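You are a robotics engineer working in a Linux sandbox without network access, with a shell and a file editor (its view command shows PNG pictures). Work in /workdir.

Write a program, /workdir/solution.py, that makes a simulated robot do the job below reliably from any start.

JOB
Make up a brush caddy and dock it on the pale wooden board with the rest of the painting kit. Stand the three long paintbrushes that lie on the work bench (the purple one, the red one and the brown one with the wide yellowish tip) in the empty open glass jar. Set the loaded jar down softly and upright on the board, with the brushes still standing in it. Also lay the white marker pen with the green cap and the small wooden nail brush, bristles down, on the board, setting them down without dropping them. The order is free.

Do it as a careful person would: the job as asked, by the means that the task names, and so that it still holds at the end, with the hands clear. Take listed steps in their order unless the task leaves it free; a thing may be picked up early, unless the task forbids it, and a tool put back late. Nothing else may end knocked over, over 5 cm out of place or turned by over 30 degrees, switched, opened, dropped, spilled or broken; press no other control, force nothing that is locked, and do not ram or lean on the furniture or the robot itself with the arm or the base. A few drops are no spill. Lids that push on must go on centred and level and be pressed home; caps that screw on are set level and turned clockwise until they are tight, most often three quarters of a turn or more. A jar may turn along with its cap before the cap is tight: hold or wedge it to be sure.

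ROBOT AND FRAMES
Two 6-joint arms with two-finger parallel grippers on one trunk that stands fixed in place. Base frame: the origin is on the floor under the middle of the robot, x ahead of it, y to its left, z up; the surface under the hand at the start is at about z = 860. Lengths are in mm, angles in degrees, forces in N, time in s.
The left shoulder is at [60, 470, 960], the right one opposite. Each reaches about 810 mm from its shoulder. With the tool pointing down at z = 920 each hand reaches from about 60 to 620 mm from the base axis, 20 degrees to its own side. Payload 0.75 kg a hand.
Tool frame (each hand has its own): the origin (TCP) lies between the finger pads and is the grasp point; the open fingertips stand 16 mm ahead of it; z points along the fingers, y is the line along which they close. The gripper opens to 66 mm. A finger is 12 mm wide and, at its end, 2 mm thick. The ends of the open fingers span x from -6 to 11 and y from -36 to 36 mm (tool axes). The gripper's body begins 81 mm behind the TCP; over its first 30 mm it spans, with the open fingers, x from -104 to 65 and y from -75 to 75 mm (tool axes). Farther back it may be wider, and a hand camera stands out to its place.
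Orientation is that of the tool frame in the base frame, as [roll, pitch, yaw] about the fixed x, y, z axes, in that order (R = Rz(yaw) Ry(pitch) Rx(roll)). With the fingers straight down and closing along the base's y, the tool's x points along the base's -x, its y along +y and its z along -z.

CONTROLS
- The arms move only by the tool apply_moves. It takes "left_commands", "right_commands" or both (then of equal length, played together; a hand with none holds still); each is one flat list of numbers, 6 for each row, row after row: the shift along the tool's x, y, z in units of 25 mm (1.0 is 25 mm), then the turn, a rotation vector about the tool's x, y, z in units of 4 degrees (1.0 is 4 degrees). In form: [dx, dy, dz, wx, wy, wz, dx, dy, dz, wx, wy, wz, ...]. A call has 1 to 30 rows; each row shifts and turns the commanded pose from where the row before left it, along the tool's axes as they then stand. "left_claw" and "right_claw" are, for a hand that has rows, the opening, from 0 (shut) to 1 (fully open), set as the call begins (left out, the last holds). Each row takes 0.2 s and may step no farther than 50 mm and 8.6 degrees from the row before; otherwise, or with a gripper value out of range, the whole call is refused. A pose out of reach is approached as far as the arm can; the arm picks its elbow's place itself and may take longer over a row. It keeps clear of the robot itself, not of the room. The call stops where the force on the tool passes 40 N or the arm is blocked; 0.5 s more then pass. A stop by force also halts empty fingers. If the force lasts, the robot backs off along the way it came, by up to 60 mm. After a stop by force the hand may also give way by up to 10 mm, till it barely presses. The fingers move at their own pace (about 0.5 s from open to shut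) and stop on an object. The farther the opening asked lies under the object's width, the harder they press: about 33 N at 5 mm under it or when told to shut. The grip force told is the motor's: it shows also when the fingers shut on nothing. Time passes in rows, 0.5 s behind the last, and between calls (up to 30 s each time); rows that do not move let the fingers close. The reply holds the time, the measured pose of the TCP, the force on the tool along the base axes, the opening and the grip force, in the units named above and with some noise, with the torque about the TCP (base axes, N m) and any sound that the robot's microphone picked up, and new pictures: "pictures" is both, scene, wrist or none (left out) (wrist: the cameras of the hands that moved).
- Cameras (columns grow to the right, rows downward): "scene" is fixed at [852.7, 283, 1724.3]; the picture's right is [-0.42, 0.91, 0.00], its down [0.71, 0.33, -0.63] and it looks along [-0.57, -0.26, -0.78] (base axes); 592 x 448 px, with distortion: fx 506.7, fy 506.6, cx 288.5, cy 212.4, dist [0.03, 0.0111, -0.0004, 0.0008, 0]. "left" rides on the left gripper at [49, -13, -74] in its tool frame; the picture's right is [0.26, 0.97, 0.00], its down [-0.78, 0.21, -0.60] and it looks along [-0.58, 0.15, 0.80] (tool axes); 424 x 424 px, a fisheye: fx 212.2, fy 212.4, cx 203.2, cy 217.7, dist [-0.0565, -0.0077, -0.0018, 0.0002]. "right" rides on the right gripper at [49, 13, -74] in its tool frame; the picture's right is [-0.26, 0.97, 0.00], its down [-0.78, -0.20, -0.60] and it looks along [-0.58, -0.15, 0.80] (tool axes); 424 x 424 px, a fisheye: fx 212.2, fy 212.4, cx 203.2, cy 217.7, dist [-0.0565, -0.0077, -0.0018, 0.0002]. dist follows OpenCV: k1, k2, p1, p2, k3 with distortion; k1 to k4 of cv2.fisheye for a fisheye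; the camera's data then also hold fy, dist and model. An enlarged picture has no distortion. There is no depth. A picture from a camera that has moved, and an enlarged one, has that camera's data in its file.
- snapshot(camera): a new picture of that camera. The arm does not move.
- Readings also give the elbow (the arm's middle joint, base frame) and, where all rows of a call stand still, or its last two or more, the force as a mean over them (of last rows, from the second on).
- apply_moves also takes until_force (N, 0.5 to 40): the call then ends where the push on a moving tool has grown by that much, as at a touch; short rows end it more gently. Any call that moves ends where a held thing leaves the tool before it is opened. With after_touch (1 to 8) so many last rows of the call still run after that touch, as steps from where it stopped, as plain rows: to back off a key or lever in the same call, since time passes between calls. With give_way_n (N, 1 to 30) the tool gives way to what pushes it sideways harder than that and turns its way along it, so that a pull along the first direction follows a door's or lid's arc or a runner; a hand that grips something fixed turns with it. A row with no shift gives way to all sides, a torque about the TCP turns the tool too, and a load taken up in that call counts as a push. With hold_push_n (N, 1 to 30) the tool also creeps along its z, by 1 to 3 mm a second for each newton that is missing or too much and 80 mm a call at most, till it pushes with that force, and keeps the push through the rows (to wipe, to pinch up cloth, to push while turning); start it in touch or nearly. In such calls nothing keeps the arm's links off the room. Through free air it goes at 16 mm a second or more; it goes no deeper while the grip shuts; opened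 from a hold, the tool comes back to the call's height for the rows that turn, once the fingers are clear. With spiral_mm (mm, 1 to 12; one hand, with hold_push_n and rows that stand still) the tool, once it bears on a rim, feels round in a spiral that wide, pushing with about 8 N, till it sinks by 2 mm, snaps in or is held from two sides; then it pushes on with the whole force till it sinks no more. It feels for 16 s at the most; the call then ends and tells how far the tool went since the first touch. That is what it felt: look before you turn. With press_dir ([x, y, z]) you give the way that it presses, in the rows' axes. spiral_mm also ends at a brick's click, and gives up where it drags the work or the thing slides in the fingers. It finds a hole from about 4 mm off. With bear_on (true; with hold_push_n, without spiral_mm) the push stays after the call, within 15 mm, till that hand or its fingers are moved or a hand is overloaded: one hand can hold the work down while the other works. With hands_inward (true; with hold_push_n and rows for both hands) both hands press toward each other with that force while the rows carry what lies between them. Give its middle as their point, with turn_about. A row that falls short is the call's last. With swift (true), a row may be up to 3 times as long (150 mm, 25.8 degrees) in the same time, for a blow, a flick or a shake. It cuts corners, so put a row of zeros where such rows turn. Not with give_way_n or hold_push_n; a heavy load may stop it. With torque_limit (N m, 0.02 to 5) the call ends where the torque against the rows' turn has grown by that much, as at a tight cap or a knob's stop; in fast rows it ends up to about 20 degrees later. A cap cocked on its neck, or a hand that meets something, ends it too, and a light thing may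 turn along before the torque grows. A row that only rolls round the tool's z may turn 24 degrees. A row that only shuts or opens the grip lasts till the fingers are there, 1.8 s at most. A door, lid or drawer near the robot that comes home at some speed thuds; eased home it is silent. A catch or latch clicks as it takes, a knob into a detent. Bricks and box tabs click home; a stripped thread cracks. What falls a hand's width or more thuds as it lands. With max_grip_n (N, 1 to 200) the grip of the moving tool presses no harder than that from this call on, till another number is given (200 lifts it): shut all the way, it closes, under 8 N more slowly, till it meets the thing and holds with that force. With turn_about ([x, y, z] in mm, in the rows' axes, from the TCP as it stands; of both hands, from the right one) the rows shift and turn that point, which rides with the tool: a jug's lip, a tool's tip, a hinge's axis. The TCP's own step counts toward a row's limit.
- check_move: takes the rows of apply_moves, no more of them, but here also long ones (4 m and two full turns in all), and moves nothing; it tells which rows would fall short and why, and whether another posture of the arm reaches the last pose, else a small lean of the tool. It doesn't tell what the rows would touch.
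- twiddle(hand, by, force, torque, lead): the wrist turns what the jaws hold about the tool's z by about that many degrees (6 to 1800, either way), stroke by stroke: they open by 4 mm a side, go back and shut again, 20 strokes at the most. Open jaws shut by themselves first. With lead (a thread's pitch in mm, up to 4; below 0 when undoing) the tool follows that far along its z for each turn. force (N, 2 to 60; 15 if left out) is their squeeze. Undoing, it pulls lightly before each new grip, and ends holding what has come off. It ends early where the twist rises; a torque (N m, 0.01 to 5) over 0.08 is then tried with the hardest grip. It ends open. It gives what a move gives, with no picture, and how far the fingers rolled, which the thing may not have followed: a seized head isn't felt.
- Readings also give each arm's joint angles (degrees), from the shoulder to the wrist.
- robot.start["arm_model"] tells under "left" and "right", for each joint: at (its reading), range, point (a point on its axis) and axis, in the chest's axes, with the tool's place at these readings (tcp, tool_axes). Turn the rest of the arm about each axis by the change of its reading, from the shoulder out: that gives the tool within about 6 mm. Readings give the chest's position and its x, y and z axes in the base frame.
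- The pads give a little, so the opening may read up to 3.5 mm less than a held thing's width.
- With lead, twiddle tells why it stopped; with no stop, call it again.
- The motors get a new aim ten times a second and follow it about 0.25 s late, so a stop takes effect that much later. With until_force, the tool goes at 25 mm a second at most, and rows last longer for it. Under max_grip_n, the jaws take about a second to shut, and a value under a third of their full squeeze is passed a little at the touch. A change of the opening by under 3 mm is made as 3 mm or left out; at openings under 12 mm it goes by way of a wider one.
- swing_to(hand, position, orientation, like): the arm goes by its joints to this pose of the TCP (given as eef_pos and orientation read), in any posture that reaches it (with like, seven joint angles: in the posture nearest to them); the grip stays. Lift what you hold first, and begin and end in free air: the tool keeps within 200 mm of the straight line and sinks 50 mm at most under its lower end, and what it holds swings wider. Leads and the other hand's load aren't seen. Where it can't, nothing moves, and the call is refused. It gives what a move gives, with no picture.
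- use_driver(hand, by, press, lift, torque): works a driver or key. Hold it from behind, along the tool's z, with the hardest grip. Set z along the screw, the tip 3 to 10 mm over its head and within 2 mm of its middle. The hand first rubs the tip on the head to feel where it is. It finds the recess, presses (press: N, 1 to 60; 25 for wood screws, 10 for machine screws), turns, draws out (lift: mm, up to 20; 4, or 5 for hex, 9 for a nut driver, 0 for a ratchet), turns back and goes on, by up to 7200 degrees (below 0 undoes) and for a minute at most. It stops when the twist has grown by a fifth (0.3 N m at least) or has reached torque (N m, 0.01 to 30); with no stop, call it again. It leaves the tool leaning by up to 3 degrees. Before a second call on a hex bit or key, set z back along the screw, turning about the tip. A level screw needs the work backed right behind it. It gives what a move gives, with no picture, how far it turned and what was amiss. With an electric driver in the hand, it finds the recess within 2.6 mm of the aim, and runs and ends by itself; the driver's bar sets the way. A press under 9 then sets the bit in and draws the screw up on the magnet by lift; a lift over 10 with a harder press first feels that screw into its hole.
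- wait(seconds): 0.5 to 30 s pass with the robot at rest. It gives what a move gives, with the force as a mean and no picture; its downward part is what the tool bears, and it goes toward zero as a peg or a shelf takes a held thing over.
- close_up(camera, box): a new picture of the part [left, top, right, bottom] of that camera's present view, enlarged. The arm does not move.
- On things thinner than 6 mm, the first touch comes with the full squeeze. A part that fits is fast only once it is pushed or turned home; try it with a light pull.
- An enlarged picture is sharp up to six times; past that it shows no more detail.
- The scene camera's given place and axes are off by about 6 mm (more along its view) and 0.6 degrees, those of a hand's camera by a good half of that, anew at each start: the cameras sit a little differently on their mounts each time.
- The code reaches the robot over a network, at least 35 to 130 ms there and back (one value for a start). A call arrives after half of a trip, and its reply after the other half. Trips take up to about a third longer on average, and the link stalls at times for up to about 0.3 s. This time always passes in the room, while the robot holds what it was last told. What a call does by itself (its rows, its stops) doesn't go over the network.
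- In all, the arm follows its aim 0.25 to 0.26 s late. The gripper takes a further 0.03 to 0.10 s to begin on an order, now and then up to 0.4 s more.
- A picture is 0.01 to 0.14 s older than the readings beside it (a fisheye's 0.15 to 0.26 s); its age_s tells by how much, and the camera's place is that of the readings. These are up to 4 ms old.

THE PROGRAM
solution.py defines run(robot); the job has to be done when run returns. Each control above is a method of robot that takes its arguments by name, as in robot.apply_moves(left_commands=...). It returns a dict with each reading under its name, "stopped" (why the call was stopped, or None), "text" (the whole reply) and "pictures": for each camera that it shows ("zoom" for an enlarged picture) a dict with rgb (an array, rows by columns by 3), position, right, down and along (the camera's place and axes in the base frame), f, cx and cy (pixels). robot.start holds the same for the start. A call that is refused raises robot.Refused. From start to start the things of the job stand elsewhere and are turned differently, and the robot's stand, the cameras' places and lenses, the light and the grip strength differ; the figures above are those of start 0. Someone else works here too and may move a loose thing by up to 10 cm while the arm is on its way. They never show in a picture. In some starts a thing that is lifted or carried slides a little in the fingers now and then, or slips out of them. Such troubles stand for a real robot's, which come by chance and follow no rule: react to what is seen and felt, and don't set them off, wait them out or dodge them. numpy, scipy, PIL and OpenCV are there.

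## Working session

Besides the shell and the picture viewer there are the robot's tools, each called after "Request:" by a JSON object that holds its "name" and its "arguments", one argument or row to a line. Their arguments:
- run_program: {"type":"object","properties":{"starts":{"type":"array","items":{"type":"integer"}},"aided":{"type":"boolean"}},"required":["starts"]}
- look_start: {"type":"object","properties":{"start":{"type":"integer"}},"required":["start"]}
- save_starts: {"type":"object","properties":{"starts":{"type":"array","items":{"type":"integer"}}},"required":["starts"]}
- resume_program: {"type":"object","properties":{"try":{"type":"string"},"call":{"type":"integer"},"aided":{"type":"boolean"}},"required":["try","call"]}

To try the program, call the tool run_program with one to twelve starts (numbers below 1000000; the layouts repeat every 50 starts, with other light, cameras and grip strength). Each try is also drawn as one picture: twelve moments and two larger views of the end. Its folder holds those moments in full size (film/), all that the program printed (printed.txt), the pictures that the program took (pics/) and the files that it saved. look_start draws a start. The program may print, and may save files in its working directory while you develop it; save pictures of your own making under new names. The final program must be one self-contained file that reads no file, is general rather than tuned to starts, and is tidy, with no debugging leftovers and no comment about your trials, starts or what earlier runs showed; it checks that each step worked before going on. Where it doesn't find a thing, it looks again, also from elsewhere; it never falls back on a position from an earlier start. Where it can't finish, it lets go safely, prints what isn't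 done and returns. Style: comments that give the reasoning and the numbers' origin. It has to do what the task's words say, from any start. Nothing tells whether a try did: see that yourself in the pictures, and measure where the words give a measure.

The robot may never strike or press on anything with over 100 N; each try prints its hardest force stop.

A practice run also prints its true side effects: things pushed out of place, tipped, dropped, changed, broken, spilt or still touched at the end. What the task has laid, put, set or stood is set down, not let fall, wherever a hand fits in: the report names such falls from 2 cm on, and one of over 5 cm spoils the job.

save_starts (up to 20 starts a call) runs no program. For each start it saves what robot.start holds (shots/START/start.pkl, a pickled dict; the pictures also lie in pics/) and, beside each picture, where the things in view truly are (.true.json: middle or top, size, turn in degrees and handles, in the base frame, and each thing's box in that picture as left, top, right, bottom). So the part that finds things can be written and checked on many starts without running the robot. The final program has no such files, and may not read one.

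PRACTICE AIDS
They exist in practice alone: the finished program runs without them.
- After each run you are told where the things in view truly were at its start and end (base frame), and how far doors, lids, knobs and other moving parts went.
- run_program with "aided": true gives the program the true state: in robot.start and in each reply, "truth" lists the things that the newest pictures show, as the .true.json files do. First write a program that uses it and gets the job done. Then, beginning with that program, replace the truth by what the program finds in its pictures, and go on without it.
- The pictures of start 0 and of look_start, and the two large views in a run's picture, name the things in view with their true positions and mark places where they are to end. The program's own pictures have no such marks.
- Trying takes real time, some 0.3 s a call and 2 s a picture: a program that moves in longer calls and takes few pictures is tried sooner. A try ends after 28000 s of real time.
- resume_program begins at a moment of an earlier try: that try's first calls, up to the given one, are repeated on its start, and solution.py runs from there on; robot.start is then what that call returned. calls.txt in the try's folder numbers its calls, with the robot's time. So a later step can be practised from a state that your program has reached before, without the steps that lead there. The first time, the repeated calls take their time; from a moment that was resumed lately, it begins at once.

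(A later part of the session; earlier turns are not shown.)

Request:
{"name": "run_program", "arguments": {
  "starts": [567,580,603,614,625,636,658,669,671,682],
  "aided": true
}}

```text
start 567: the program ran to its end; ended at 370 s after 223 calls; force stops 0; side effects: none; picture: runs/037_start567/film.png
truly, at the start (base frame, mm): purple flat brush middle [464.0, 356.0, 865.0], turned -84.0 degrees; open empty jar middle [565.0, 146.0, 903.0], turned 93.0 degrees; red flat brush middle [419.0, 185.0, 865.0], turned -176.0 degrees; wide bristle brush middle [507.0, -86.0, 865.0], turned -95.0 degrees; birch painting panel middle [352.0, 18.0, 869.0], turned -90.0 degrees; marker pen middle [307.0, 322.0, 869.0], turned 103.0 degrees; nail brush middle [375.0, -326.0, 877.0], turned -145.0 degrees; recipe card middle [380.0, -730.0, 860.0], its own corners [[338.0, -669.0, 860.0], [347.0, -796.0, 860.0], [422.0, -791.0, 860.0], [413.0, -664.0, 860.0]], 100% lying open; batch stamp middle [530.0, -670.0, 899.0], turned -90.0 degrees
truly, at the end (base frame, mm): purple flat brush middle [393.0, 57.0, 973.0], turned -3.0 degrees; open empty jar middle [370.0, 60.0, 921.0], turned 91.0 degrees; red flat brush middle [389.0, 67.0, 967.0], turned 1.0 degrees; wide bristle brush middle [388.0, 47.0, 972.0], turned -6.0 degrees; birch painting panel middle [352.0, 18.0, 869.0], turned -90.0 degrees; marker pen middle [305.0, 19.0, 887.0], turned 90.0 degrees; nail brush middle [374.0, -29.0, 895.0], turned -51.0 degrees; weighing dish middle [450.0, 590.0, 875.0], turned -90.0 degrees; recipe card middle [380.0, -730.0, 860.0], its own corners [[338.0, -669.0, 860.0], [347.0, -796.0, 860.0], [422.0, -791.0, 860.0], [413.0, -664.0, 860.0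]], 100% lying open; pestle middle [407.0, 779.0, 954.0], turned -34.0 degrees; mortar middle [436.0, 760.0, 905.0], turned -60.0 degrees; batch stamp middle [530.0, -670.0, 899.0], turned -90.0 degrees; porcelain muller middle [585.0, 610.0, 911.0], turned -90.0 degrees
OK calls 224 cpu 46 inset [8, 0, 13] apart [21, 22, 15] | 190 tip at [ 17. -18.  14.]; ~192 open empty [ 7 -6  4]; 192 jar tilt 9; ~194 open empty [-7 -5 -4]

start 580: the program ran to its end; ended at 318 s after 194 calls; force stops 0; side effects: none; picture: runs/037_start580/film.png
truly, at the start (base frame, mm): purple flat brush middle [418.0, 233.0, 865.0], turned -88.0 degrees; open empty jar middle [414.0, 36.0, 903.0], turned 116.0 degrees; red flat brush middle [309.0, 324.0, 865.0], turned -68.0 degrees; wide bristle brush middle [427.0, -178.0, 865.0], turned 70.0 degrees; birch painting panel middle [278.0, -1.0, 869.0], turned -93.0 degrees; marker pen middle [202.0, 275.0, 869.0], turned 95.0 degrees; nail brush middle [316.0, -198.0, 877.0], turned 175.0 degrees; red pigment jar middle [582.0, -83.0, 917.0], turned -90.0 degrees; red-stained jar lid middle [547.0, 13.0, 865.0], turned 90.0 degrees; lilac tissue middle [549.0, -203.0, 860.0], its own corners [[527.0, -126.0, 860.0], [476.0, -234.0, 860.0], [571.0, -279.0, 860.0], [622.0, -171.0, 860.0]], 100% lying open; pencil middle [571.0, -142.0, 863.0], turned 157.0 degrees; pigment spoon middle [550.0, 275.0, 867.0], turned 5.0 degrees; white tissue middle [547.0, -224.0, 861.0], its own corners [[518.0, -150.0, 861.0], [477.0, -262.0, 860.0], [575.0, -298.0, 860.0], [616.0, -186.0, 862.0]], 100% lying open; violet pigment jar middle [620.0, -8.0, 917.0], turned -90.0 degrees; navy jar lid middle [584.0, 131.0, 865.0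], turned -90.0 degrees; ochre pigment jar middle [644.0, -128.0, 918.0], turned -90.0 degrees
truly, at the end (base frame, mm): purple flat brush middle [313.0, 38.0, 978.0], turned -12.0 degrees; open empty jar middle [300.0, 41.0, 921.0], turned 116.0 degrees; red flat brush middle [320.0, 37.0, 967.0], turned -20.0 degrees; wide bristle brush middle [316.0, 26.0, 972.0], turned -12.0 degrees; birch painting panel middle [278.0, -1.0, 869.0], turned -93.0 degrees; marker pen middle [235.0, 2.0, 887.0], turned 82.0 degrees; nail brush middle [288.0, -44.0, 895.0], turned -51.0 degrees; weighing dish middle [350.0, 590.0, 875.0], turned -90.0 degrees; pestle middle [307.0, 779.0, 954.0], turned -34.0 degrees; recipe card middle [280.0, -730.0, 860.0], its own corners [[238.0, -669.0, 860.0], [247.0, -796.0, 860.0], [322.0, -791.0, 860.0], [313.0, -664.0, 860.0]], 100% lying open; mortar middle [336.0, 760.0, 905.0], turned -60.0 degrees; batch stamp middle [430.0, -670.0, 899.0], turned -90.0 degrees; porcelain muller middle [485.0, 610.0, 911.0], turned -90.0 degrees; ink pad middle [330.0, -900.0, 868.0], turned -90.0 degrees
OK calls 195 cpu 41 inset [7, 5, 12] apart [7, 16, 16] |

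start 603: the program ran to its end; ended at 300 s after 179 calls; force stops 0; side effects: none; picture: runs/037_start603/film.png
truly, at the start (base frame, mm): purple flat brush middle [428.0, 297.0, 865.0], turned -73.0 degrees; open empty jar middle [506.0, 41.0, 903.0], turned -176.0 degrees; red flat brush middle [344.0, 257.0, 865.0], turned 93.0 degrees; wide bristle brush middle [469.0, -331.0, 865.0], turned 96.0 degrees; birch painting panel middle [315.0, -20.0, 869.0], turned 103.0 degrees; marker pen middle [271.0, 175.0, 869.0], turned -71.0 degrees; nail brush middle [323.0, -244.0, 877.0], turned -139.0 degrees; pigment spoon middle [600.0, 225.0, 867.0], turned 5.0 degrees; red-stained jar lid middle [597.0, -38.0, 865.0], turned 90.0 degrees; red pigment jar middle [632.0, -133.0, 917.0], turned -90.0 degrees; navy jar lid middle [634.0, 81.0, 865.0], turned -90.0 degrees
truly, at the end (base frame, mm): purple flat brush middle [361.0, -54.0, 972.0], turned 4.0 degrees; open empty jar middle [338.0, -56.0, 921.0], turned -176.0 degrees; red flat brush middle [356.0, -45.0, 968.0], turned 6.0 degrees; wide bristle brush middle [358.0, -65.0, 971.0], turned 1.0 degrees; birch painting panel middle [315.0, -20.0, 869.0], turned 103.0 degrees; marker pen middle [273.0, -39.0, 887.0], turned -75.0 degrees; nail brush middle [321.0, 28.0, 895.0], turned -123.0 degrees; weighing dish middle [400.0, 540.0, 875.0], turned -90.0 degrees; mortar middle [386.0, 710.0, 905.0], turned -60.0 degrees; recipe card middle [330.0, -780.0, 860.0], its own corners [[288.0, -719.0, 860.0], [296.0, -846.0, 860.0], [372.0, -841.0, 860.0], [363.0, -714.0, 860.0]], 100% lying open; batch stamp middle [480.0, -720.0, 899.0], turned -90.0 degrees
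truly, parts that move: right hot plate heat dial turns from 210 (shut) to 0 (open) degrees: 210 at the start, 210 to 210 on the way, 210 at the end
OK calls 180 cpu 40 inset [8, 3, 16] apart [13, 17, 15] |

start 614: the program ran to its end; ended at 363 s after 218 calls; force stops 0; side effects: none; picture: runs/037_start614/film.png
truly, at the start (base frame, mm): purple flat brush middle [431.0, 308.0, 865.0], turned 120.0 degrees; open empty jar middle [531.0, 97.0, 903.0], turned -40.0 degrees; red flat brush middle [350.0, 220.0, 865.0], turned -90.0 degrees; wide bristle brush middle [496.0, -259.0, 865.0], turned -100.0 degrees; birch painting panel middle [324.0, -35.0, 869.0], turned -103.0 degrees; marker pen middle [290.0, 229.0, 869.0], turned -72.0 degrees; nail brush middle [343.0, -224.0, 877.0], turned 94.0 degrees; red-stained jar lid middle [597.0, -37.0, 865.0], turned 90.0 degrees; red pigment jar middle [632.0, -133.0, 917.0], turned -90.0 degrees; pigment spoon middle [600.0, 225.0, 867.0], turned 5.0 degrees
truly, at the end (base frame, mm): purple flat brush middle [375.0, 1.0, 972.0], turned -3.0 degrees; open empty jar middle [352.0, 3.0, 921.0], turned -50.0 degrees; red flat brush middle [371.0, 11.0, 968.0], turned 3.0 degrees; wide bristle brush middle [370.0, -9.0, 972.0], turned -3.0 degrees; birch painting panel middle [328.0, -36.0, 869.0], turned -103.0 degrees; marker pen middle [283.0, -27.0, 887.0], turned -102.0 degrees; nail brush middle [331.0, -81.0, 895.0], turned -63.0 degrees; weighing dish middle [400.0, 540.0, 875.0], turned -90.0 degrees; mortar middle [386.0, 710.0, 905.0], turned -60.0 degrees; recipe card middle [330.0, -780.0, 860.0], its own corners [[288.0, -719.0, 860.0], [297.0, -846.0, 860.0],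 [372.0, -841.0, 860.0], [363.0, -714.0, 860.0]], 100% lying open; batch stamp middle [480.0, -720.0, 899.0], turned -90.0 degrees; porcelain muller middle [535.0, 560.0, 911.0], turned -90.0 degrees
truly, parts that move: right hot plate heat dial turns from 210 (shut) to 0 (open) degrees: 210 at the start, 210 to 210 on the way, 210 at the end
OK calls 219 cpu 48 inset [9, 3, 13] apart [10, 19, 14] | 202 regrip 54

start 625: the program ran to its end; ended at 345 s after 210 calls; force stops 0; side effects: none; picture: runs/037_start625/film.png
truly, at the start (base frame, mm): purple flat brush middle [490.0, 220.0, 865.0], turned -90.0 degrees; open empty jar middle [574.0, 124.0, 903.0], turned 129.0 degrees; red flat brush middle [430.0, 193.0, 865.0], turned -88.0 degrees; wide bristle brush middle [515.0, -322.0, 865.0], turned 71.0 degrees; birch painting panel middle [385.0, -52.0, 869.0], turned 56.0 degrees; marker pen middle [369.0, 159.0, 869.0], turned -98.0 degrees; nail brush middle [335.0, -240.0, 877.0], turned -125.0 degrees
truly, at the end (base frame, mm): purple flat brush middle [452.0, -18.0, 975.0], turned -4.0 degrees; open empty jar middle [430.0, -27.0, 921.0], turned 107.0 degrees; red flat brush middle [450.0, -28.0, 967.0], turned -12.0 degrees; wide bristle brush middle [449.0, -38.0, 970.0], turned -13.0 degrees; birch painting panel middle [385.0, -52.0, 869.0], turned 56.0 degrees; marker pen middle [348.0, -35.0, 887.0], turned 55.0 degrees; nail brush middle [376.0, -95.0, 895.0], turned -86.0 degrees; recipe card middle [380.0, -780.0, 860.0], its own corners [[338.0, -719.0, 860.0], [346.0, -846.0, 860.0], [422.0, -841.0, 860.0], [413.0, -714.0, 860.0]], 100% lying open; batch stamp middle [530.0, -720.0, 899.0], turned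 -90.0 degrees; porcelain muller middle [585.0, 560.0, 911.0], turned -90.0 degrees
OK calls 211 cpu 48 inset [14, 5, 8] apart [9, 20, 14] |

start 636: the program ran to its end; ended at 380 s after 230 calls; force stops 0; side effects: none; picture: runs/037_start636/film.png
truly, at the start (base frame, mm): purple flat brush middle [472.0, 332.0, 865.0], turned 69.0 degrees; open empty jar middle [524.0, 123.0, 903.0], turned -38.0 degrees; red flat brush middle [302.0, 365.0, 865.0], turned -88.0 degrees; wide bristle brush middle [402.0, -156.0, 865.0], turned 13.0 degrees; birch painting panel middle [369.0, 53.0, 869.0], turned -102.0 degrees; marker pen middle [361.0, 247.0, 869.0], turned 90.0 degrees; nail brush middle [346.0, -248.0, 877.0], turned -27.0 degrees
truly, at the end (base frame, mm): purple flat brush middle [424.0, 94.0, 972.0], turned -8.0 degrees; open empty jar middle [400.0, 94.0, 921.0], turned -41.0 degrees; red flat brush middle [419.0, 105.0, 969.0], turned -2.0 degrees; wide bristle brush middle [420.0, 83.0, 973.0], turned 5.0 degrees; birch painting panel middle [365.0, 54.0, 869.0], turned -102.0 degrees; marker pen middle [330.0, 65.0, 887.0], turned 77.0 degrees; nail brush middle [375.0, 18.0, 895.0], turned -66.0 degrees; recipe card middle [380.0, -730.0, 860.0], its own corners [[338.0, -669.0, 860.0], [346.0, -796.0, 860.0], [422.0, -791.0, 860.0], [413.0, -664.0, 860.0]], 100% lying open; weighing dish middle [450.0, 590.0, 875.0], turned -90.0 degrees; pestle middle [407.0, 779.0, 954.0], turned -34.0 degrees; mortar middle [436.0, 760.0, 905.0], turned -60.0 degrees; batch stamp middle [530.0, -670.0, 899.0], turned -90.0 degrees
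truly, parts that move: right hot plate heat dial turns from 210 (shut) to 0 (open) degrees: 210 at the start, 210 to 210 on the way, 210 at the end
OK calls 231 cpu 53 inset [18, 10, 5] apart [6, 18, 8] | ~19 marker pen [35 49  0]; ~20 marker pen [ 9 13  0]; 21 the marker is not where it was; 121 regrip 9

start 658: the program ran to its end; ended at 335 s after 200 calls; force stops 0; side effects: none; picture: runs/037_start658/film.png
truly, at the start (base frame, mm): purple flat brush middle [490.0, 270.0, 865.0], turned -90.0 degrees; open empty jar middle [526.0, 65.0, 903.0], turned -173.0 degrees; red flat brush middle [365.0, 351.0, 865.0], turned 170.0 degrees; wide bristle brush middle [501.0, -113.0, 865.0], turned 85.0 degrees; birch painting panel middle [367.0, 24.0, 869.0], turned -74.0 degrees; marker pen middle [353.0, 222.0, 869.0], turned -98.0 degrees; nail brush middle [461.0, -264.0, 877.0], turned 19.0 degrees
truly, at the end (base frame, mm): purple flat brush middle [417.0, -16.0, 973.0], turned -18.0 degrees; open empty jar middle [393.0, -15.0, 921.0], turned 166.0 degrees; red flat brush middle [411.0, -25.0, 967.0], turned -22.0 degrees; wide bristle brush middle [401.0, -18.0, 976.0], turned 10.0 degrees; birch painting panel middle [362.0, 24.0, 869.0], turned -73.0 degrees; marker pen middle [325.0, 16.0, 887.0], turned 103.0 degrees; nail brush middle [367.0, 66.0, 895.0], turned 69.0 degrees; recipe card middle [380.0, -730.0, 860.0], its own corners [[338.0, -669.0, 860.0], [347.0, -796.0, 860.0], [422.0, -791.0, 860.0], [413.0, -664.0, 860.0]], 100% lying open; weighing dish middle [450.0, 590.0, 875.0], turned -90.0 degrees; batch stamp middle [530.0, -670.0, 899.0], turned -90.0 degrees
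OK calls 201 cpu 46 inset [13, 7, 10] apart [4, 15, 12] |

start 669: the program ran to its end; ended at 332 s after 198 calls; force stops 0; side effects: none; picture: runs/037_start669/film.png
truly, at the start (base frame, mm): purple flat brush middle [385.0, 185.0, 865.0], turned 121.0 degrees; open empty jar middle [452.0, -59.0, 903.0], turned -167.0 degrees; red flat brush middle [298.0, 207.0, 865.0], turned 93.0 degrees; wide bristle brush middle [416.0, -301.0, 865.0], turned 77.0 degrees; birch painting panel middle [256.0, -48.0, 869.0], turned -73.0 degrees; marker pen middle [229.0, 199.0, 869.0], turned 109.0 degrees; nail brush middle [307.0, -359.0, 877.0], turned -167.0 degrees; red-stained jar lid middle [547.0, -88.0, 865.0], turned 90.0 degrees; red pigment jar middle [582.0, -183.0, 917.0], turned -90.0 degrees; pigment spoon middle [550.0, 175.0, 867.0], turned 5.0 degrees; navy jar lid middle [584.0, 31.0, 865.0], turned -90.0 degrees; violet pigment jar middle [620.0, -108.0, 917.0], turned -90.0 degrees; pencil middle [571.0, -242.0, 863.0], turned 157.0 degrees; lilac tissue middle [549.0, -303.0, 860.0], its own corners [[527.0, -226.0, 860.0], [476.0, -335.0, 860.0], [571.0, -379.0, 860.0], [622.0, -271.0, 860.0]], 100% lying open; white tissue middle [547.0, -324.0, 861.0], its own corners [[518.0, -250.0, 861.0], [477.0, -362.0, 860.0], [575.0, -398.0, 860.0], [616.0, -286.0, 862.0]], 100% lying open
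truly, at the end (base frame, mm): purple flat brush middle [315.0, -73.0, 975.0], turned -18.0 degrees; open empty jar middle [291.0, -76.0, 921.0], turned -166.0 degrees; red flat brush middle [304.0, -58.0, 971.0], turned 14.0 degrees; wide bristle brush middle [312.0, -83.0, 970.0], turned -14.0 degrees; birch painting panel middle [255.0, -49.0, 869.0], turned -73.0 degrees; marker pen middle [223.0, -56.0, 888.0], turned -67.0 degrees; nail brush middle [256.0, -7.0, 895.0], turned -115.0 degrees; pestle middle [307.0, 679.0, 954.0], turned -34.0 degrees; mortar middle [336.0, 660.0, 905.0], turned -60.0 degrees; weighing dish middle [350.0, 490.0, 875.0], turned -90.0 degrees; porcelain muller middle [485.0, 510.0, 911.0], turned -90.0 degrees; recipe card middle [280.0, -830.0, 860.0], its own corners [[238.0, -769.0, 860.0], [246.0, -896.0, 860.0], [322.0, -891.0, 860.0], [313.0, -764.0, 860.0]], 100% lying open; batch stamp middle [430.0, -770.0, 899.0], turned -90.0 degrees
truly, parts that move: right hot plate heat dial turns from 210 (shut) to 0 (open) degrees: 210 at the start, 210 to 210 on the way, 210 at the end
OK calls 199 cpu 52 inset [16, 7, 5] apart [-1, 12, 12] | ~20 marker pen [  5 -62   0]; 20 the marker is not where it was; 153 touch marker foot 878; 162 touch marker foot 877

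start 671: the program ran to its end; ended at 315 s after 185 calls; force stops 0; side effects: none; picture: runs/037_start671/film.png
truly, at the start (base frame, mm): purple flat brush middle [440.0, 220.0, 865.0], turned -90.0 degrees; open empty jar middle [467.0, -24.0, 903.0], turned -92.0 degrees; red flat brush middle [320.0, 314.0, 865.0], turned 17.0 degrees; wide bristle brush middle [491.0, -353.0, 865.0], turned 104.0 degrees; birch painting panel middle [314.0, -16.0, 869.0], turned 87.0 degrees; marker pen middle [320.0, 127.0, 869.0], turned 20.0 degrees; nail brush middle [346.0, -343.0, 877.0], turned 29.0 degrees; red pigment jar middle [632.0, -133.0, 917.0], turned -90.0 degrees; red-stained jar lid middle [597.0, -38.0, 865.0], turned 90.0 degrees
truly, at the end (base frame, mm): purple flat brush middle [361.0, 42.0, 974.0], turned 2.0 degrees; open empty jar middle [339.0, 34.0, 921.0], turned -92.0 degrees; red flat brush middle [352.0, 51.0, 971.0], turned 12.0 degrees; wide bristle brush middle [361.0, 30.0, 970.0], turned -6.0 degrees; birch painting panel middle [316.0, -16.0, 869.0], turned 87.0 degrees; marker pen middle [273.0, -14.0, 887.0], turned 89.0 degrees; nail brush middle [331.0, -51.0, 895.0], turned 126.0 degrees; weighing dish middle [400.0, 540.0, 875.0], turned -90.0 degrees; mortar middle [386.0, 710.0, 905.0], turned -60.0 degrees; recipe card middle [330.0, -780.0, 860.0], its own corners [[288.0, -719.0, 860.0], [296.0, -846.0, 860.0], [372.0, -841.0, 860.0], [363.0, -714.0, 860.0]], 100% lying open; batch stamp middle [480.0, -720.0, 899.0], turned -90.0 degrees; porcelain muller middle [535.0, 560.0, 911.0], turned -90.0 degrees
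OK calls 186 cpu 41 inset [10, 9, 5] apart [11, 23, 14] |

start 682: the program ran to its end; ended at 341 s after 200 calls; force stops 0; side effects: none; picture: runs/037_start682/film.png
truly, at the start (base frame, mm): purple flat brush middle [443.0, 206.0, 865.0], turned 92.0 degrees; open empty jar middle [453.0, 13.0, 903.0], turned 2.0 degrees; red flat brush middle [377.0, 225.0, 865.0], turned -109.0 degrees; wide bristle brush middle [423.0, -318.0, 865.0], turned -177.0 degrees; birch painting panel middle [340.0, -10.0, 869.0], turned -90.0 degrees; marker pen middle [292.0, 263.0, 869.0], turned -87.0 degrees; nail brush middle [301.0, -221.0, 877.0], turned -104.0 degrees; red pigment jar middle [632.0, -133.0, 917.0], turned -90.0 degrees; red-stained jar lid middle [597.0, -37.0, 865.0], turned 90.0 degrees; navy jar lid middle [634.0, 81.0, 865.0], turned -90.0 degrees
truly, at the end (base frame, mm): purple flat brush middle [387.0, 38.0, 972.0], turned 3.0 degrees; open empty jar middle [363.0, 36.0, 921.0], turned 1.0 degrees; red flat brush middle [381.0, 48.0, 968.0], turned 8.0 degrees; wide bristle brush middle [384.0, 27.0, 971.0], turned -1.0 degrees; birch painting panel middle [336.0, -8.0, 869.0], turned -90.0 degrees; marker pen middle [308.0, -13.0, 886.0], turned 89.0 degrees; nail brush middle [356.0, -43.0, 895.0], turned 131.0 degrees; recipe card middle [330.0, -780.0, 860.0], its own corners [[288.0, -719.0, 860.0], [297.0, -846.0, 860.0], [372.0, -841.0, 860.0], [363.0, -714.0, 860.0]], 100% lying open; batch stamp middle [480.0, -720.0, 899.0], turned -90.0 degrees; porcelain muller middle [535.0, 560.0, 911.0], turned -90.0 degrees
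OK calls 201 cpu 54 inset [17, 5, 4] apart [0, 11, 8] | ~21 marker pen [ 18 -75   0]; 21 the marker is not where it was; 158 touch marker foot 876; 167 touch marker foot 877
```

```bash
cd /workdir && ls dev && wc -l dev/p*.py && cat dev/build.sh && cat dev/extra.py && cat dev/ed.py && cat dev/common.py
```

```text
build.sh
common.py
dbg.py
dbg2.py
ed.py
extra.py
inject.py
logsheet.py
overlay.py
p0_head.py
p1_geom.py
p2_vision.py
p3_arm.py
p4_scene.py
p5_plan.py
p6_job.py
probe_arm.py
probe_head.py
probe_phys.py
probe_push.py
sheet.py
shotsheet.py
truepose.py
   21 dev/p0_head.py
  106 dev/p1_geom.py
  534 dev/p2_vision.py
  151 dev/p3_arm.py
  177 dev/p4_scene.py
  265 dev/p5_plan.py
  402 dev/p6_job.py
   34 dev/probe_arm.py
   24 dev/probe_head.py
   72 dev/probe_phys.py
   33 dev/probe_push.py
 1819 total
cd /workdir
cat dev/p[0-6]_*.py > solution.py
[ "$1" = dev ] && cat dev/dbg2.py >> solution.py
python3 -c "import solution"

# data gathering: the hand camera at set-down
_le=Job.load_error
def _le2(s,spot,height):
    arm=[a for a in s.arms.values() if a.held][0]
    if spot.name!='jar':
        r=s.scene.robot.snapshot(camera=arm.side)
        r['dev']=dict(side=arm.side,p=arm.p,R=arm.R,gap=arm.gap,mount=arm.mount,load=arm.held.load(),place=arm.held.place,axes=arm.held.axes,name=spot.name,spot=(spot.p,spot.yaw),height=height,
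                      seen={k:(v.p,v.yaw) for k,v in s.scene.seen.items()})
    e=_le(s,spot,height)
    if spot.name!='jar': r['dev']['true']=dict(TRUE); r['dev']['e']=e
    return e*(spot.name!='nail brush')
Job.load_error=_le2
def sub(f,a,b,n=1):
    f='/workdir/dev/'+f; s=open(f).read(); assert s.count(a)>=1,(f,a); open(f,'w').write(s.replace(a,b) if n==0 else s.replace(a,b,n))
def between(f,a,b,new):
    f='/workdir/dev/'+f; s=open(f).read(); i=s.index(a); j=s.index(b,i) if b else len(s); open(f,'w').write(s[:i]+new+s[j:])
import pickle,json,time,sys,glob
exec(''.join(open(f).read() for f in sorted(glob.glob('/workdir/dev/p[0-6]_*.py'))))
np.set_printoptions(precision=2,suppress=True,linewidth=200)
TN={'purple brush':'purple flat brush','red brush':'red flat brush','brown brush':'wide bristle brush','marker':'marker pen','nail brush':'nail brush','board':'birch painting panel','jar':'open empty jar'}
def load(s): return pickle.load(open(f'/workdir/shots/{s}/start.pkl','rb'))
def true(s,cam='scene'): return {t['name']:t for t in json.load(open(f'/workdir/shots/{s}/pics/000_{cam}.true.json'))['things']}
def rundir(n):
    a,_,b=str(n).partition('.'); return glob.glob('/workdir/runs/%03d_start%s'%(int(a),b or '*'))[0]
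def log(n):
    L=pickle.load(open(rundir(n)+'/log.pkl','rb'))
    for _,r in L:
        for p in (r.get('pictures') or {}).values():
            if p['rgb'].ndim<3: p['rgb']=cv2.imdecode(p['rgb'],1)[:,:,::-1].copy()
    return L
```

```bash
cd /workdir && cat dev/p6_job.py
```

```text
# ----------------------------------------------------------------------- job

DOWN = tool_axes(180, 0)
TRIES, SEARCHES = 6, 4      # for each thing
ROUNDS = 6 * TRIES + 1
FAINT_TIP, CLEAR_TIP = 0.6, 0.9     # scores of a brush's tip: a part of the shaft alone can give the first
TOO_TIGHT = 80  # a plan of this cost has the hand about a centimetre inside something


class Job:
    def __init__(self, robot):
        self.arms = {side: Arm(robot, side) for side in SHOULDER}
        self.scene = Scene(robot, self.arms)
        self.failed = []                # grasps with which something went wrong
        self.planner = Planner(self.scene, self.failed)
        self.placed = set()             # set down on the board by the hand, and not touched since
        self.tries = Counter()          # how often each thing has been reached for
        self.searches = Counter()       # and searched for
        self.origin = None              # where the held thing was seen before it was picked up
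        self.offset = np.zeros(3)       # how far from there the arm found it

    def travel(self, arm, p, R, step=35, **options):
        """Go to a pose by a clear route; the options apply to the last leg."""
        for at, axes in self.planner.route(arm, p, R)[:-1]:
            if np.linalg.norm(at - p) > 5 and (np.linalg.norm(at - arm.p) > 5 or axes is R):
                arm.go(at, axes, step, within=8 if arm.held else None)
        arm.go(p, R, step, **options)

    def park(self):
        """Both hands back and to the sides, where they hide nothing from the fixed camera."""
        for side, arm in self.arms.items():
            p = np.array([170.0, 560.0 * SIGN[side], 1070.0])
            if np.linalg.norm(arm.p - p) > 25:
                self.travel(arm, p, DOWN, step=45)

    def calibrate(self):
        """Aim the fixed camera by the fingers; as given, it is off by up to 50 mm at the bench."""
        scene, swings = self.scene, []
        for side, arm in self.arms.items():
            p, R = np.array([450.0, 140.0 * SIGN[side], 1030.0]), tool_axes(180 - 20 * SIGN[side], -45)
            self.park()
            before = scene.close_up(p, 105)
            self.travel(arm, p, R, step=45, gap=FULL_GAP)
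            shift, score = fit_fingers(scene.close_up(p, 105), before, arm.p, arm.R, arm.gap, 50)
            if score > 0.5:
                ray = arm.p - before.position
                swings.append(np.cross(unit(ray + shift), unit(ray)))
        if swings:
            scene.aim = Rotation.from_rotvec(np.mean(swings, axis=0)).as_matrix()

    def search(self, name):
        """Look for a thing from above with the hand cameras."""
        x = 320.0 if self.searches[name] % 2 else 390.0
        for y, side in product((380.0, 140.0), SHOULDER):
            arm = self.arms[side]
            self.travel(arm, np.array([x, y * SIGN[side], 1090.0]), DOWN, gap=FULL_GAP, look="wrist")
            roughs = candidates(self.scene.apart_from(arm.view(), name), name)[:2]
            self.park()
            if self.scene.confirm(roughs):
                return
            # A clear sighting from above will do, but brushes can be aimed only at a jar that the fixed camera sees.
            if roughs[0].score > THINGS[name]["near"] + 0.25 and name != "jar":
                self.scene.seen[name] = roughs[0]
                return

    def lift(self, arm, grasp, height):
        """Shut the fingers on a thing and raise it."""
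        name, kind = grasp.name, THINGS[grasp.name]
        arm.grip(0)
        if arm.gap > kind["width"] + 1.5 or arm.reply["stopped"]:
            # A fingertip has caught on the bench or its edge, or on the jar's shoulder.
            arm.grip(kind["gap"])
            arm.go(arm.p + UP * kind["spare"], step=2, within=1.5)
            arm.grip(0)
        if not -7 < arm.gap - kind["width"] < 8 or arm.reply["stopped"]:    # the pads give by up to 3.5 mm
            gap = arm.gap
            arm.grip(kind["gap"])
            arm.go(arm.p - arm.R[:, 2] * 50, step=10)
            raise Trouble("the fingers did not get the %s (opening %.0f mm)" % (name, gap))
        arm.held, self.origin = grasp.rolled(grasp.roll), self.scene.seen.pop(name)
        self.origin.yaw += grasp.azimuth - arm.held.azimuth
        self.offset = arm.p - arm.held.at(self.origin)[0]
        self.scene.standing.pop(name, None)
        self.placed.discard(name)
        arm.go(arm.p + UP * height, step=8, within=4)
        if not arm.holds():
            raise Trouble("the %s has left the fingers" % name)

    def home_in(self, arm, thing, reach):
        """A flat thing fitted anew in the hand camera's picture."""
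        name, view = thing.name, arm.view()
        fit = scan(view, name, thing.p, reach, thing.yaw + np.arange(-8, 9), 1, axes=turn(UP, thing.yaw))[0]
        if fit.score < THINGS[name]["near"] or np.linalg.norm(fit.p - self.scene.seen[name].p) > 40:
            if not wood_on_wood(thing):     # there it may only be too faint, and the jar must not be set on it
                self.scene.misses.append(self.scene.seen.pop(name))
            raise Trouble("the %s is not where it was" % name)
        return fit

    def pick(self, arm, grasp):
        """Pick up a thing that lies flat, homing in on it with the hand camera."""
        name, kind = grasp.name, THINGS[grasp.name]
        thing = self.scene.seen[name]
        self.travel(arm, *grasp.at(thing, HOVER), gap=kind["gap"], look="wrist")
        # The arm errs by up to 30 mm. The search goes farther along the thing, and all round a faint
        # one, so that a thing that has been moved is not taken for a partial match at its old place.
        thing = self.home_in(arm, thing, 60 if wood_on_wood(thing) else (60, 25))
        if name in BRUSHES:             # with one end hidden from the fixed camera, it may have been taken end for end
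            whole = refine(arm.view(), thing, reach=25, swing=2)
            if abs(wrap(whole.yaw - thing.yaw)) > 90 and whole.lead > self.scene.seen[name].lead:
                self.scene.seen[name] = whole
                raise Trouble("the %s lies the other way round" % name)
        arm.go(*grasp.at(thing, 22), step=15, within=3, look="wrist")
        thing = self.home_in(arm, thing, 10 if wood_on_wood(thing) else (60, 25))
        arm.go(*grasp.at(thing, 10), step=8)
        if name == "nail brush":        # held by its wood alone, so that the fingers will stay above the marker
            arm.go(*grasp.at(thing), step=5, within=2.5)
        else:                           # the fingertips have to get down to the bench
            lowest = grasp.at(thing, -15)[0][2]
            arm.touch_down(lowest)
            if grasp.roll:              # the lower finger of a rolled hand rises as they close
                arm.grip(kind["width"] + 9)
                arm.touch_down(lowest)
        if name == "marker" and self.scene.near_edge(name):
            # A fingertip that has sunk beyond the edge would catch there, while the other rolls the marker toward it.
            arm.go(arm.p + UP * kind["spare"], step=2, within=1.5)
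        self.lift(arm, grasp, 30)

    def check_jar(self):
        """A close-up of the jar, and whether the jar shows in it; if it does, it has to be where it was last seen."""
        jar = self.scene.seen["jar"]
        view = self.scene.jar_close_up(jar)
        clear = self.scene.unblocked(view)
        shows = not self.scene.hidden(clear, jar)
        if shows and fit_rim(clear, jar, 6).score < THINGS["jar"]["enough"] - 0.1:
            raise Trouble("the jar is not where it was")
        return view, shows

    def pick_jar(self, arm, grasp):
        """Take the jar by its neck, which the fingers clear by 4 mm a side."""
        jar, reach = self.scene.seen["jar"], 26
        level = jar.p[2]        # the arm reads its height better than the hand camera tells it
        self.travel(arm, *self.planner.before_jar(grasp, jar), gap=FULL_GAP, within=3, look="wrist")
        # Without the fixed camera's word, the first match has to be better than any chance one.
        needed = THINGS["jar"]["near"] if self.check_jar()[1] else 0.3
        # The hand points some degrees off its reading and so drifts as it slides in: it looks again on the way.
        for distance in (30, 14, 0):
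            jar = fit_jar(arm.view(), jar, reach)
            if jar.score < needed:
                raise Trouble("the jar does not show between the fingers")
            (p, R), reach, needed = grasp.at(jar, level - jar.p[2]), 8, THINGS["jar"]["near"]
            arm.go(p + distance * heading(grasp.azimuth), R, step=7, within=2, look="wrist" if distance else None)
        self.lift(arm, grasp, 18)

    @staticmethod
    def lower(arm, p, R):
        """Bring the held thing down over a pose till it bears."""
        arm.go(p + UP * 20, R, step=6, within=2.5)
        arm.go(p + UP * 14, R, step=3)
        if not arm.touch_down(p[2] - 35) or not arm.holds():
            raise Trouble("the %s did not come to rest" % arm.held.name)

    def let_go(self, arm, spot):
        """Open just enough to free the thing that rests at a spot, and draw back."""
        name, scene = spot.name, self.scene
        arm.grip(min(THINGS[name]["width"] + 12, FULL_GAP))
        arm.held = None
        scene.seen[name] = Sighting(name, spot.p, 0 if name == "jar" else spot.yaw)
        scene.standing.pop(name, None)
        if name == "jar":
            scene.standing = {brush: azimuth + spot.yaw for brush, azimuth in scene.standing.items()}
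        arm.go(arm.p - arm.R[:, 2] * 60, step=10)

    def over_origin(self, arm):
        """Bring the held thing back to just above where it came from."""
        p, R = arm.held.at(self.origin, 25)
        self.travel(arm, p + self.offset, R, step=12 if arm.held.name == "jar" else 25)

    def put_back(self):
        """Empty the hands after a step that went wrong."""
        for arm in self.arms.values():
            if arm.holds():
                self.over_origin(arm)
                p, R = arm.held.at(self.origin)
                self.lower(arm, p + self.offset, R)
                self.let_go(arm, self.origin)
            elif arm.held:      # it has slipped out, and may stand right between the fingers
                self.let_go(arm, Sighting(arm.held.name, at_height(arm.p, BENCH_Z)))

    def laid(self):
        return [name for name in LAYOUT if name in self.placed and self.scene.on_board(name, overhang=6)]

    def load_error(self, spot, height):
        """How far beside a spot the held thing appears, if it is that high over it; nothing if the hand hides it."""
        believed = Sighting(spot.name, spot.p + UP * height, spot.yaw)
        if spot.name == "jar":
            fit = fit_rim(self.scene.jar_close_up(believed), believed, 18)
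        else:
            view = self.scene.close_up(believed.p + UP * 15, 95)
            fit = scan(view, spot.name, believed.p, 26, believed.yaw + np.array([-3, 0, 3]), 1)[0]
        return (fit.p - believed.p) * (fit.score > 0.3)     # the fingers always hide a part

    def set_down(self, arm, spot, p, R):
        """Set the held thing on its spot, for which the tool should come to about that pose."""
        # In the air its height is as unsure as its place: it is taken to be at the nearest point of its line of sight.
        error, sight = self.load_error(spot, arm.p[2] - p[2]), unit(spot.p - self.scene.overview.position)
        self.lower(arm, at_height(arm.p - error + sight * (sight @ error), p[2]), R)
        # At rest its height is known.
        error = self.load_error(spot, 0)
        if np.linalg.norm(error) > 6:
            p = arm.p - error
            arm.go(arm.p + UP * 20, R, step=6)
            self.lower(arm, p, R)
        self.let_go(arm, spot)

    def bring_to_board(self, arm, grasp, spots):
        """Set the held thing down on the board, which is checked once more from just above it."""
        name, scene = grasp.name, self.scene
        # The arm errs in height as it did at the pick; sideways only if the hand goes neither far nor round.
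        offset = self.offset * (1 if name == "jar" else UP)
        for _ in range(3):
            cost, way = self.planner.setting(grasp, self.planner.roomiest(name, spots)[1])
            if cost == np.inf:
                break
            hold, spot = way
            p, R = hold.at(spot)
            self.travel(arm, p + offset + UP * 25, R, step=12 if name == "jar" else 20, within=4)
            if not scene.board_moved():
                self.set_down(arm, spot, p + offset, R)
                self.placed.add(name)
                return
            self.over_origin(arm)
            scene.survey()
            if "board" not in scene.seen:
                break
            spots = self.planner.layout()
        raise Trouble("the %s cannot be brought to the board" % name)

    def gauge(self, arm, grasp, azimuth):
        """How far the held brush's tip is from where the readings put it, and whether that is known sideways too.

        The height may be off by 20 mm, and one camera can't tell that from an error to the side. So the brush
        is stood on the bench: then its height is felt, and its tip is seen against a pale, plain ground."""
        spot = self.planner.gauging_spot(grasp, azimuth)
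        if spot is None:
            return np.zeros(3), False
        p, R = grasp.upright(spot, azimuth, HANGING_LEAN)
        self.travel(arm, p + UP * 45, R, step=30, within=6)
        arm.go(p + UP * 25, R, step=8)
        touched = arm.touch_down(p[2] - 28)
        believed = arm.p + arm.R @ R.T @ (spot - p)
        shift, score = fit_tip(self.scene.close_up(spot + UP * 30, 90), at_height(believed, BENCH_Z), azimuth, 35)
        arm.go(p + UP * 60, R, step=20)
        if not touched or not arm.holds() or believed[2] > BENCH_Z + 30:
            raise Trouble("the %s has slipped in the fingers" % grasp.name)
        seen = score > 0.8
        return UP * (BENCH_Z - believed[2]) + shift * seen, seen

    def sight_tip(self, arm, pose, tip, azimuth, before, reach=35):
        """How far the held brush's tip appears from `tip`, where the pose should put it, and the score."""
        view = self.check_jar()[0]
        p, R = pose
        return fit_tip(view, arm.p + arm.R @ R.T @ (tip - p), azimuth, reach, before)

    def tip_error(self, arm, grasp, azimuth, error, before):
        """Hold the brush on end beside the jar's mouth and see how far its tip is off to the side, and how surely."""
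        jar, axis = self.scene.seen["jar"], hanging(azimuth)

        def paleness(tip):      # the dark handle shows best against the bench, the brightest thing in blue
            axes = np.column_stack([axis, unit(np.cross(axis, before.position - tip))])
            colours, seen = before.sample(View.grid(tip + 25 * axis, (55, 14), 2, axes))
            return np.mean(np.minimum(colours[..., 2], 1) * seen)

        tips = [jar.p + UP * (JAR_HEIGHT + 25) + 45 * heading(azimuth + swing) for swing in range(120, 241, 30)]
        tips = [tip for tip in tips if reachable(arm.side, *grasp.upright(tip - error, azimuth, HANGING_LEAN)) is not None]
        best = None, 0.0
        for tip in sorted(tips, key=paleness, reverse=True)[:3]:
            pose = grasp.upright(tip - error, azimuth, HANGING_LEAN)
            self.travel(arm, *pose, step=30, within=4)
            best = max(best, self.sight_tip(arm, pose, tip, azimuth, before), key=lambda sighting: sighting[1])
            if best[1] > CLEAR_TIP:
                break
        if best[1] < FAINT_TIP:
            raise Trouble("the tip of the %s does not show" % grasp.name)
        return best

    def aim_at_jar(self, arm, grasp, azimuth, before):
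        """Bring the held brush's tip over the jar's mouth; gives the poses that lead in from there."""
        scene, jar = self.scene, self.scene.seen["jar"]
        error, gauged = self.gauge(arm, grasp, azimuth)
        shift, surety = self.tip_error(arm, grasp, azimuth, error, before)
        # Each brush goes in beside those before it, not onto them.
        foot = jar.p + heading(azimuth + 90) * SIGN[arm.side] * 8 * min(len(scene.standing), 1)
        tips = [(foot + UP * height - heading(azimuth) * near, lean) for height, near, lean in WAY_IN]
        # Over the mouth, standing brushes may hide the tip, which looks like an error along the line
        # of sight. So after a clear sighting beside the jar, it is only checked across that line.
        reach = (3, 20) if surety > CLEAR_TIP else 35
        for _ in range(3):
            error = error + shift
            poses = [grasp.upright(tip - error, azimuth, lean) for tip, lean in tips]
            arm.go(*poses[0], step=15, within=3)
            shift, score = self.sight_tip(arm, poses[0], tips[0][0], azimuth, before, reach)
            if score < CLEAR_TIP or np.linalg.norm(shift) < 5:
                return poses
        raise Trouble("the tip of the %s does not stay over the jar" % grasp.name)

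    def lower_into_jar(self, arm, poses):
        """Lower the brush till its tip is about 5 mm above the jar's floor, let go and draw back."""
        try:
            arm.go(*poses[1], step=10)
            arm.go(*poses[2], step=8)
            if arm.p[2] > poses[2][0][2] + 12:
                raise Trouble("the %s does not go into the jar" % arm.held.name)
        except Trouble:
            if arm.holds():
                for pose in poses[1::-1]:
                    arm.go(*pose, step=10)
                raise
        arm.grip(24)
        arm.held = None
        arm.go(arm.p - arm.R[:, 2] * 70, step=15)

    def stand_in_jar(self, arm, grasp):
        """Pick a brush up and stand it in the jar, handle first."""
        name, scene = grasp.name, self.scene
        # The backdrop against which the tip will be sighted, taken while no hand is in front of it.
        before = scene.unblocked(scene.jar_close_up(scene.seen["jar"])).without([scene.seen[name].body(3)])
        azimuth = self.planner.standing(grasp)[1]
        self.pick(arm, grasp)
        poses = self.aim_at_jar(arm, grasp, azimuth, before)
        scene.standing[name] = azimuth      # from here on, even a slip would leave it in the jar
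        self.placed.discard("jar")          # the jar is to be set down with all three in it
        self.lower_into_jar(arm, poses)

    def move(self, grasp, spots):
        """Pick a thing up and bring it to its place."""
        arm = self.arms[grasp.side]
        if grasp.name in BRUSHES:
            self.stand_in_jar(arm, grasp)
        else:
            (self.pick_jar if grasp.name == "jar" else self.pick)(arm, grasp)
            self.bring_to_board(arm, grasp, spots)

    def undone(self):
        done = self.laid() + [name for name in self.scene.standing if name not in self.scene.seen]
        return [name for name in ("marker", "nail brush", *BRUSHES, "jar") if name not in done]

    def step(self):
        """Look at the bench and move the thing that is easiest now; False if there is none left to try.

        The board's things come first, while the hand has room there, and the jar comes last."""
        scene, planner = self.scene, self.planner
        self.put_back()
        self.park()
        scene.survey()
        for name in dict.fromkeys(["board", "jar", *self.undone()]):
            if name not in scene.seen and self.searches[name] < SEARCHES:
                self.searches[name] += 1
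                self.search(name)
        spots = {}
        if "board" in scene.seen:
            spots = planner.layout()
            self.placed.discard(planner.in_the_way([name for name in self.laid() if self.tries[name] < 3], spots))
        ready = [name for name in self.undone() if self.tries[name] < TRIES
                 and name in scene.seen and ("jar" if name in BRUSHES else "board") in scene.seen]
        plans = {name: planner.best_grasp(name, spots.get(name)) for name in ready}
        plans = {name: plan for name, plan in plans.items() if plan[0] < TOO_TIGHT}
        jar_plan = plans.pop("jar", (np.inf, None))
        order = {"marker": 0, "nail brush": 10}
        _, name = cheapest((plans[name][0] + order.get(name, 20) + 8 * self.tries[name], name) for name in plans)
        cost, grasp = plans.get(name, (np.inf, None))
        # A jar that stands out of a hand's reach, or in its way, is brought to the board first.
        if cost > 7 and jar_plan[0] < np.inf and (
                cost == np.inf or not scene.on_board("jar") and planner.cost_after_docking(name, spots) < cost - 6):
            cost, grasp = jar_plan
        if cost == np.inf:
            return False
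        self.tries[grasp.name] += 1
        self.failed.append(grasp)       # till it has worked
        self.move(grasp, spots)
        self.failed.pop()
        return True


def run(robot):
    job = Job(robot)

    def attempt(action):
        """What the action returns, or True if it went wrong, so that the work goes on."""
        try:
            return action()
        except (Trouble, robot.Refused) as trouble:
            print("Looking again:", trouble)
            return True

    attempt(job.calibrate)
    for _ in range(ROUNDS):
        if not attempt(job.step):
            break
    attempt(job.put_back)
    attempt(job.park)
    undone = job.undone()
    print("Not in place: " + ", ".join(undone) if undone else "The caddy and the kit are on the board.")
```

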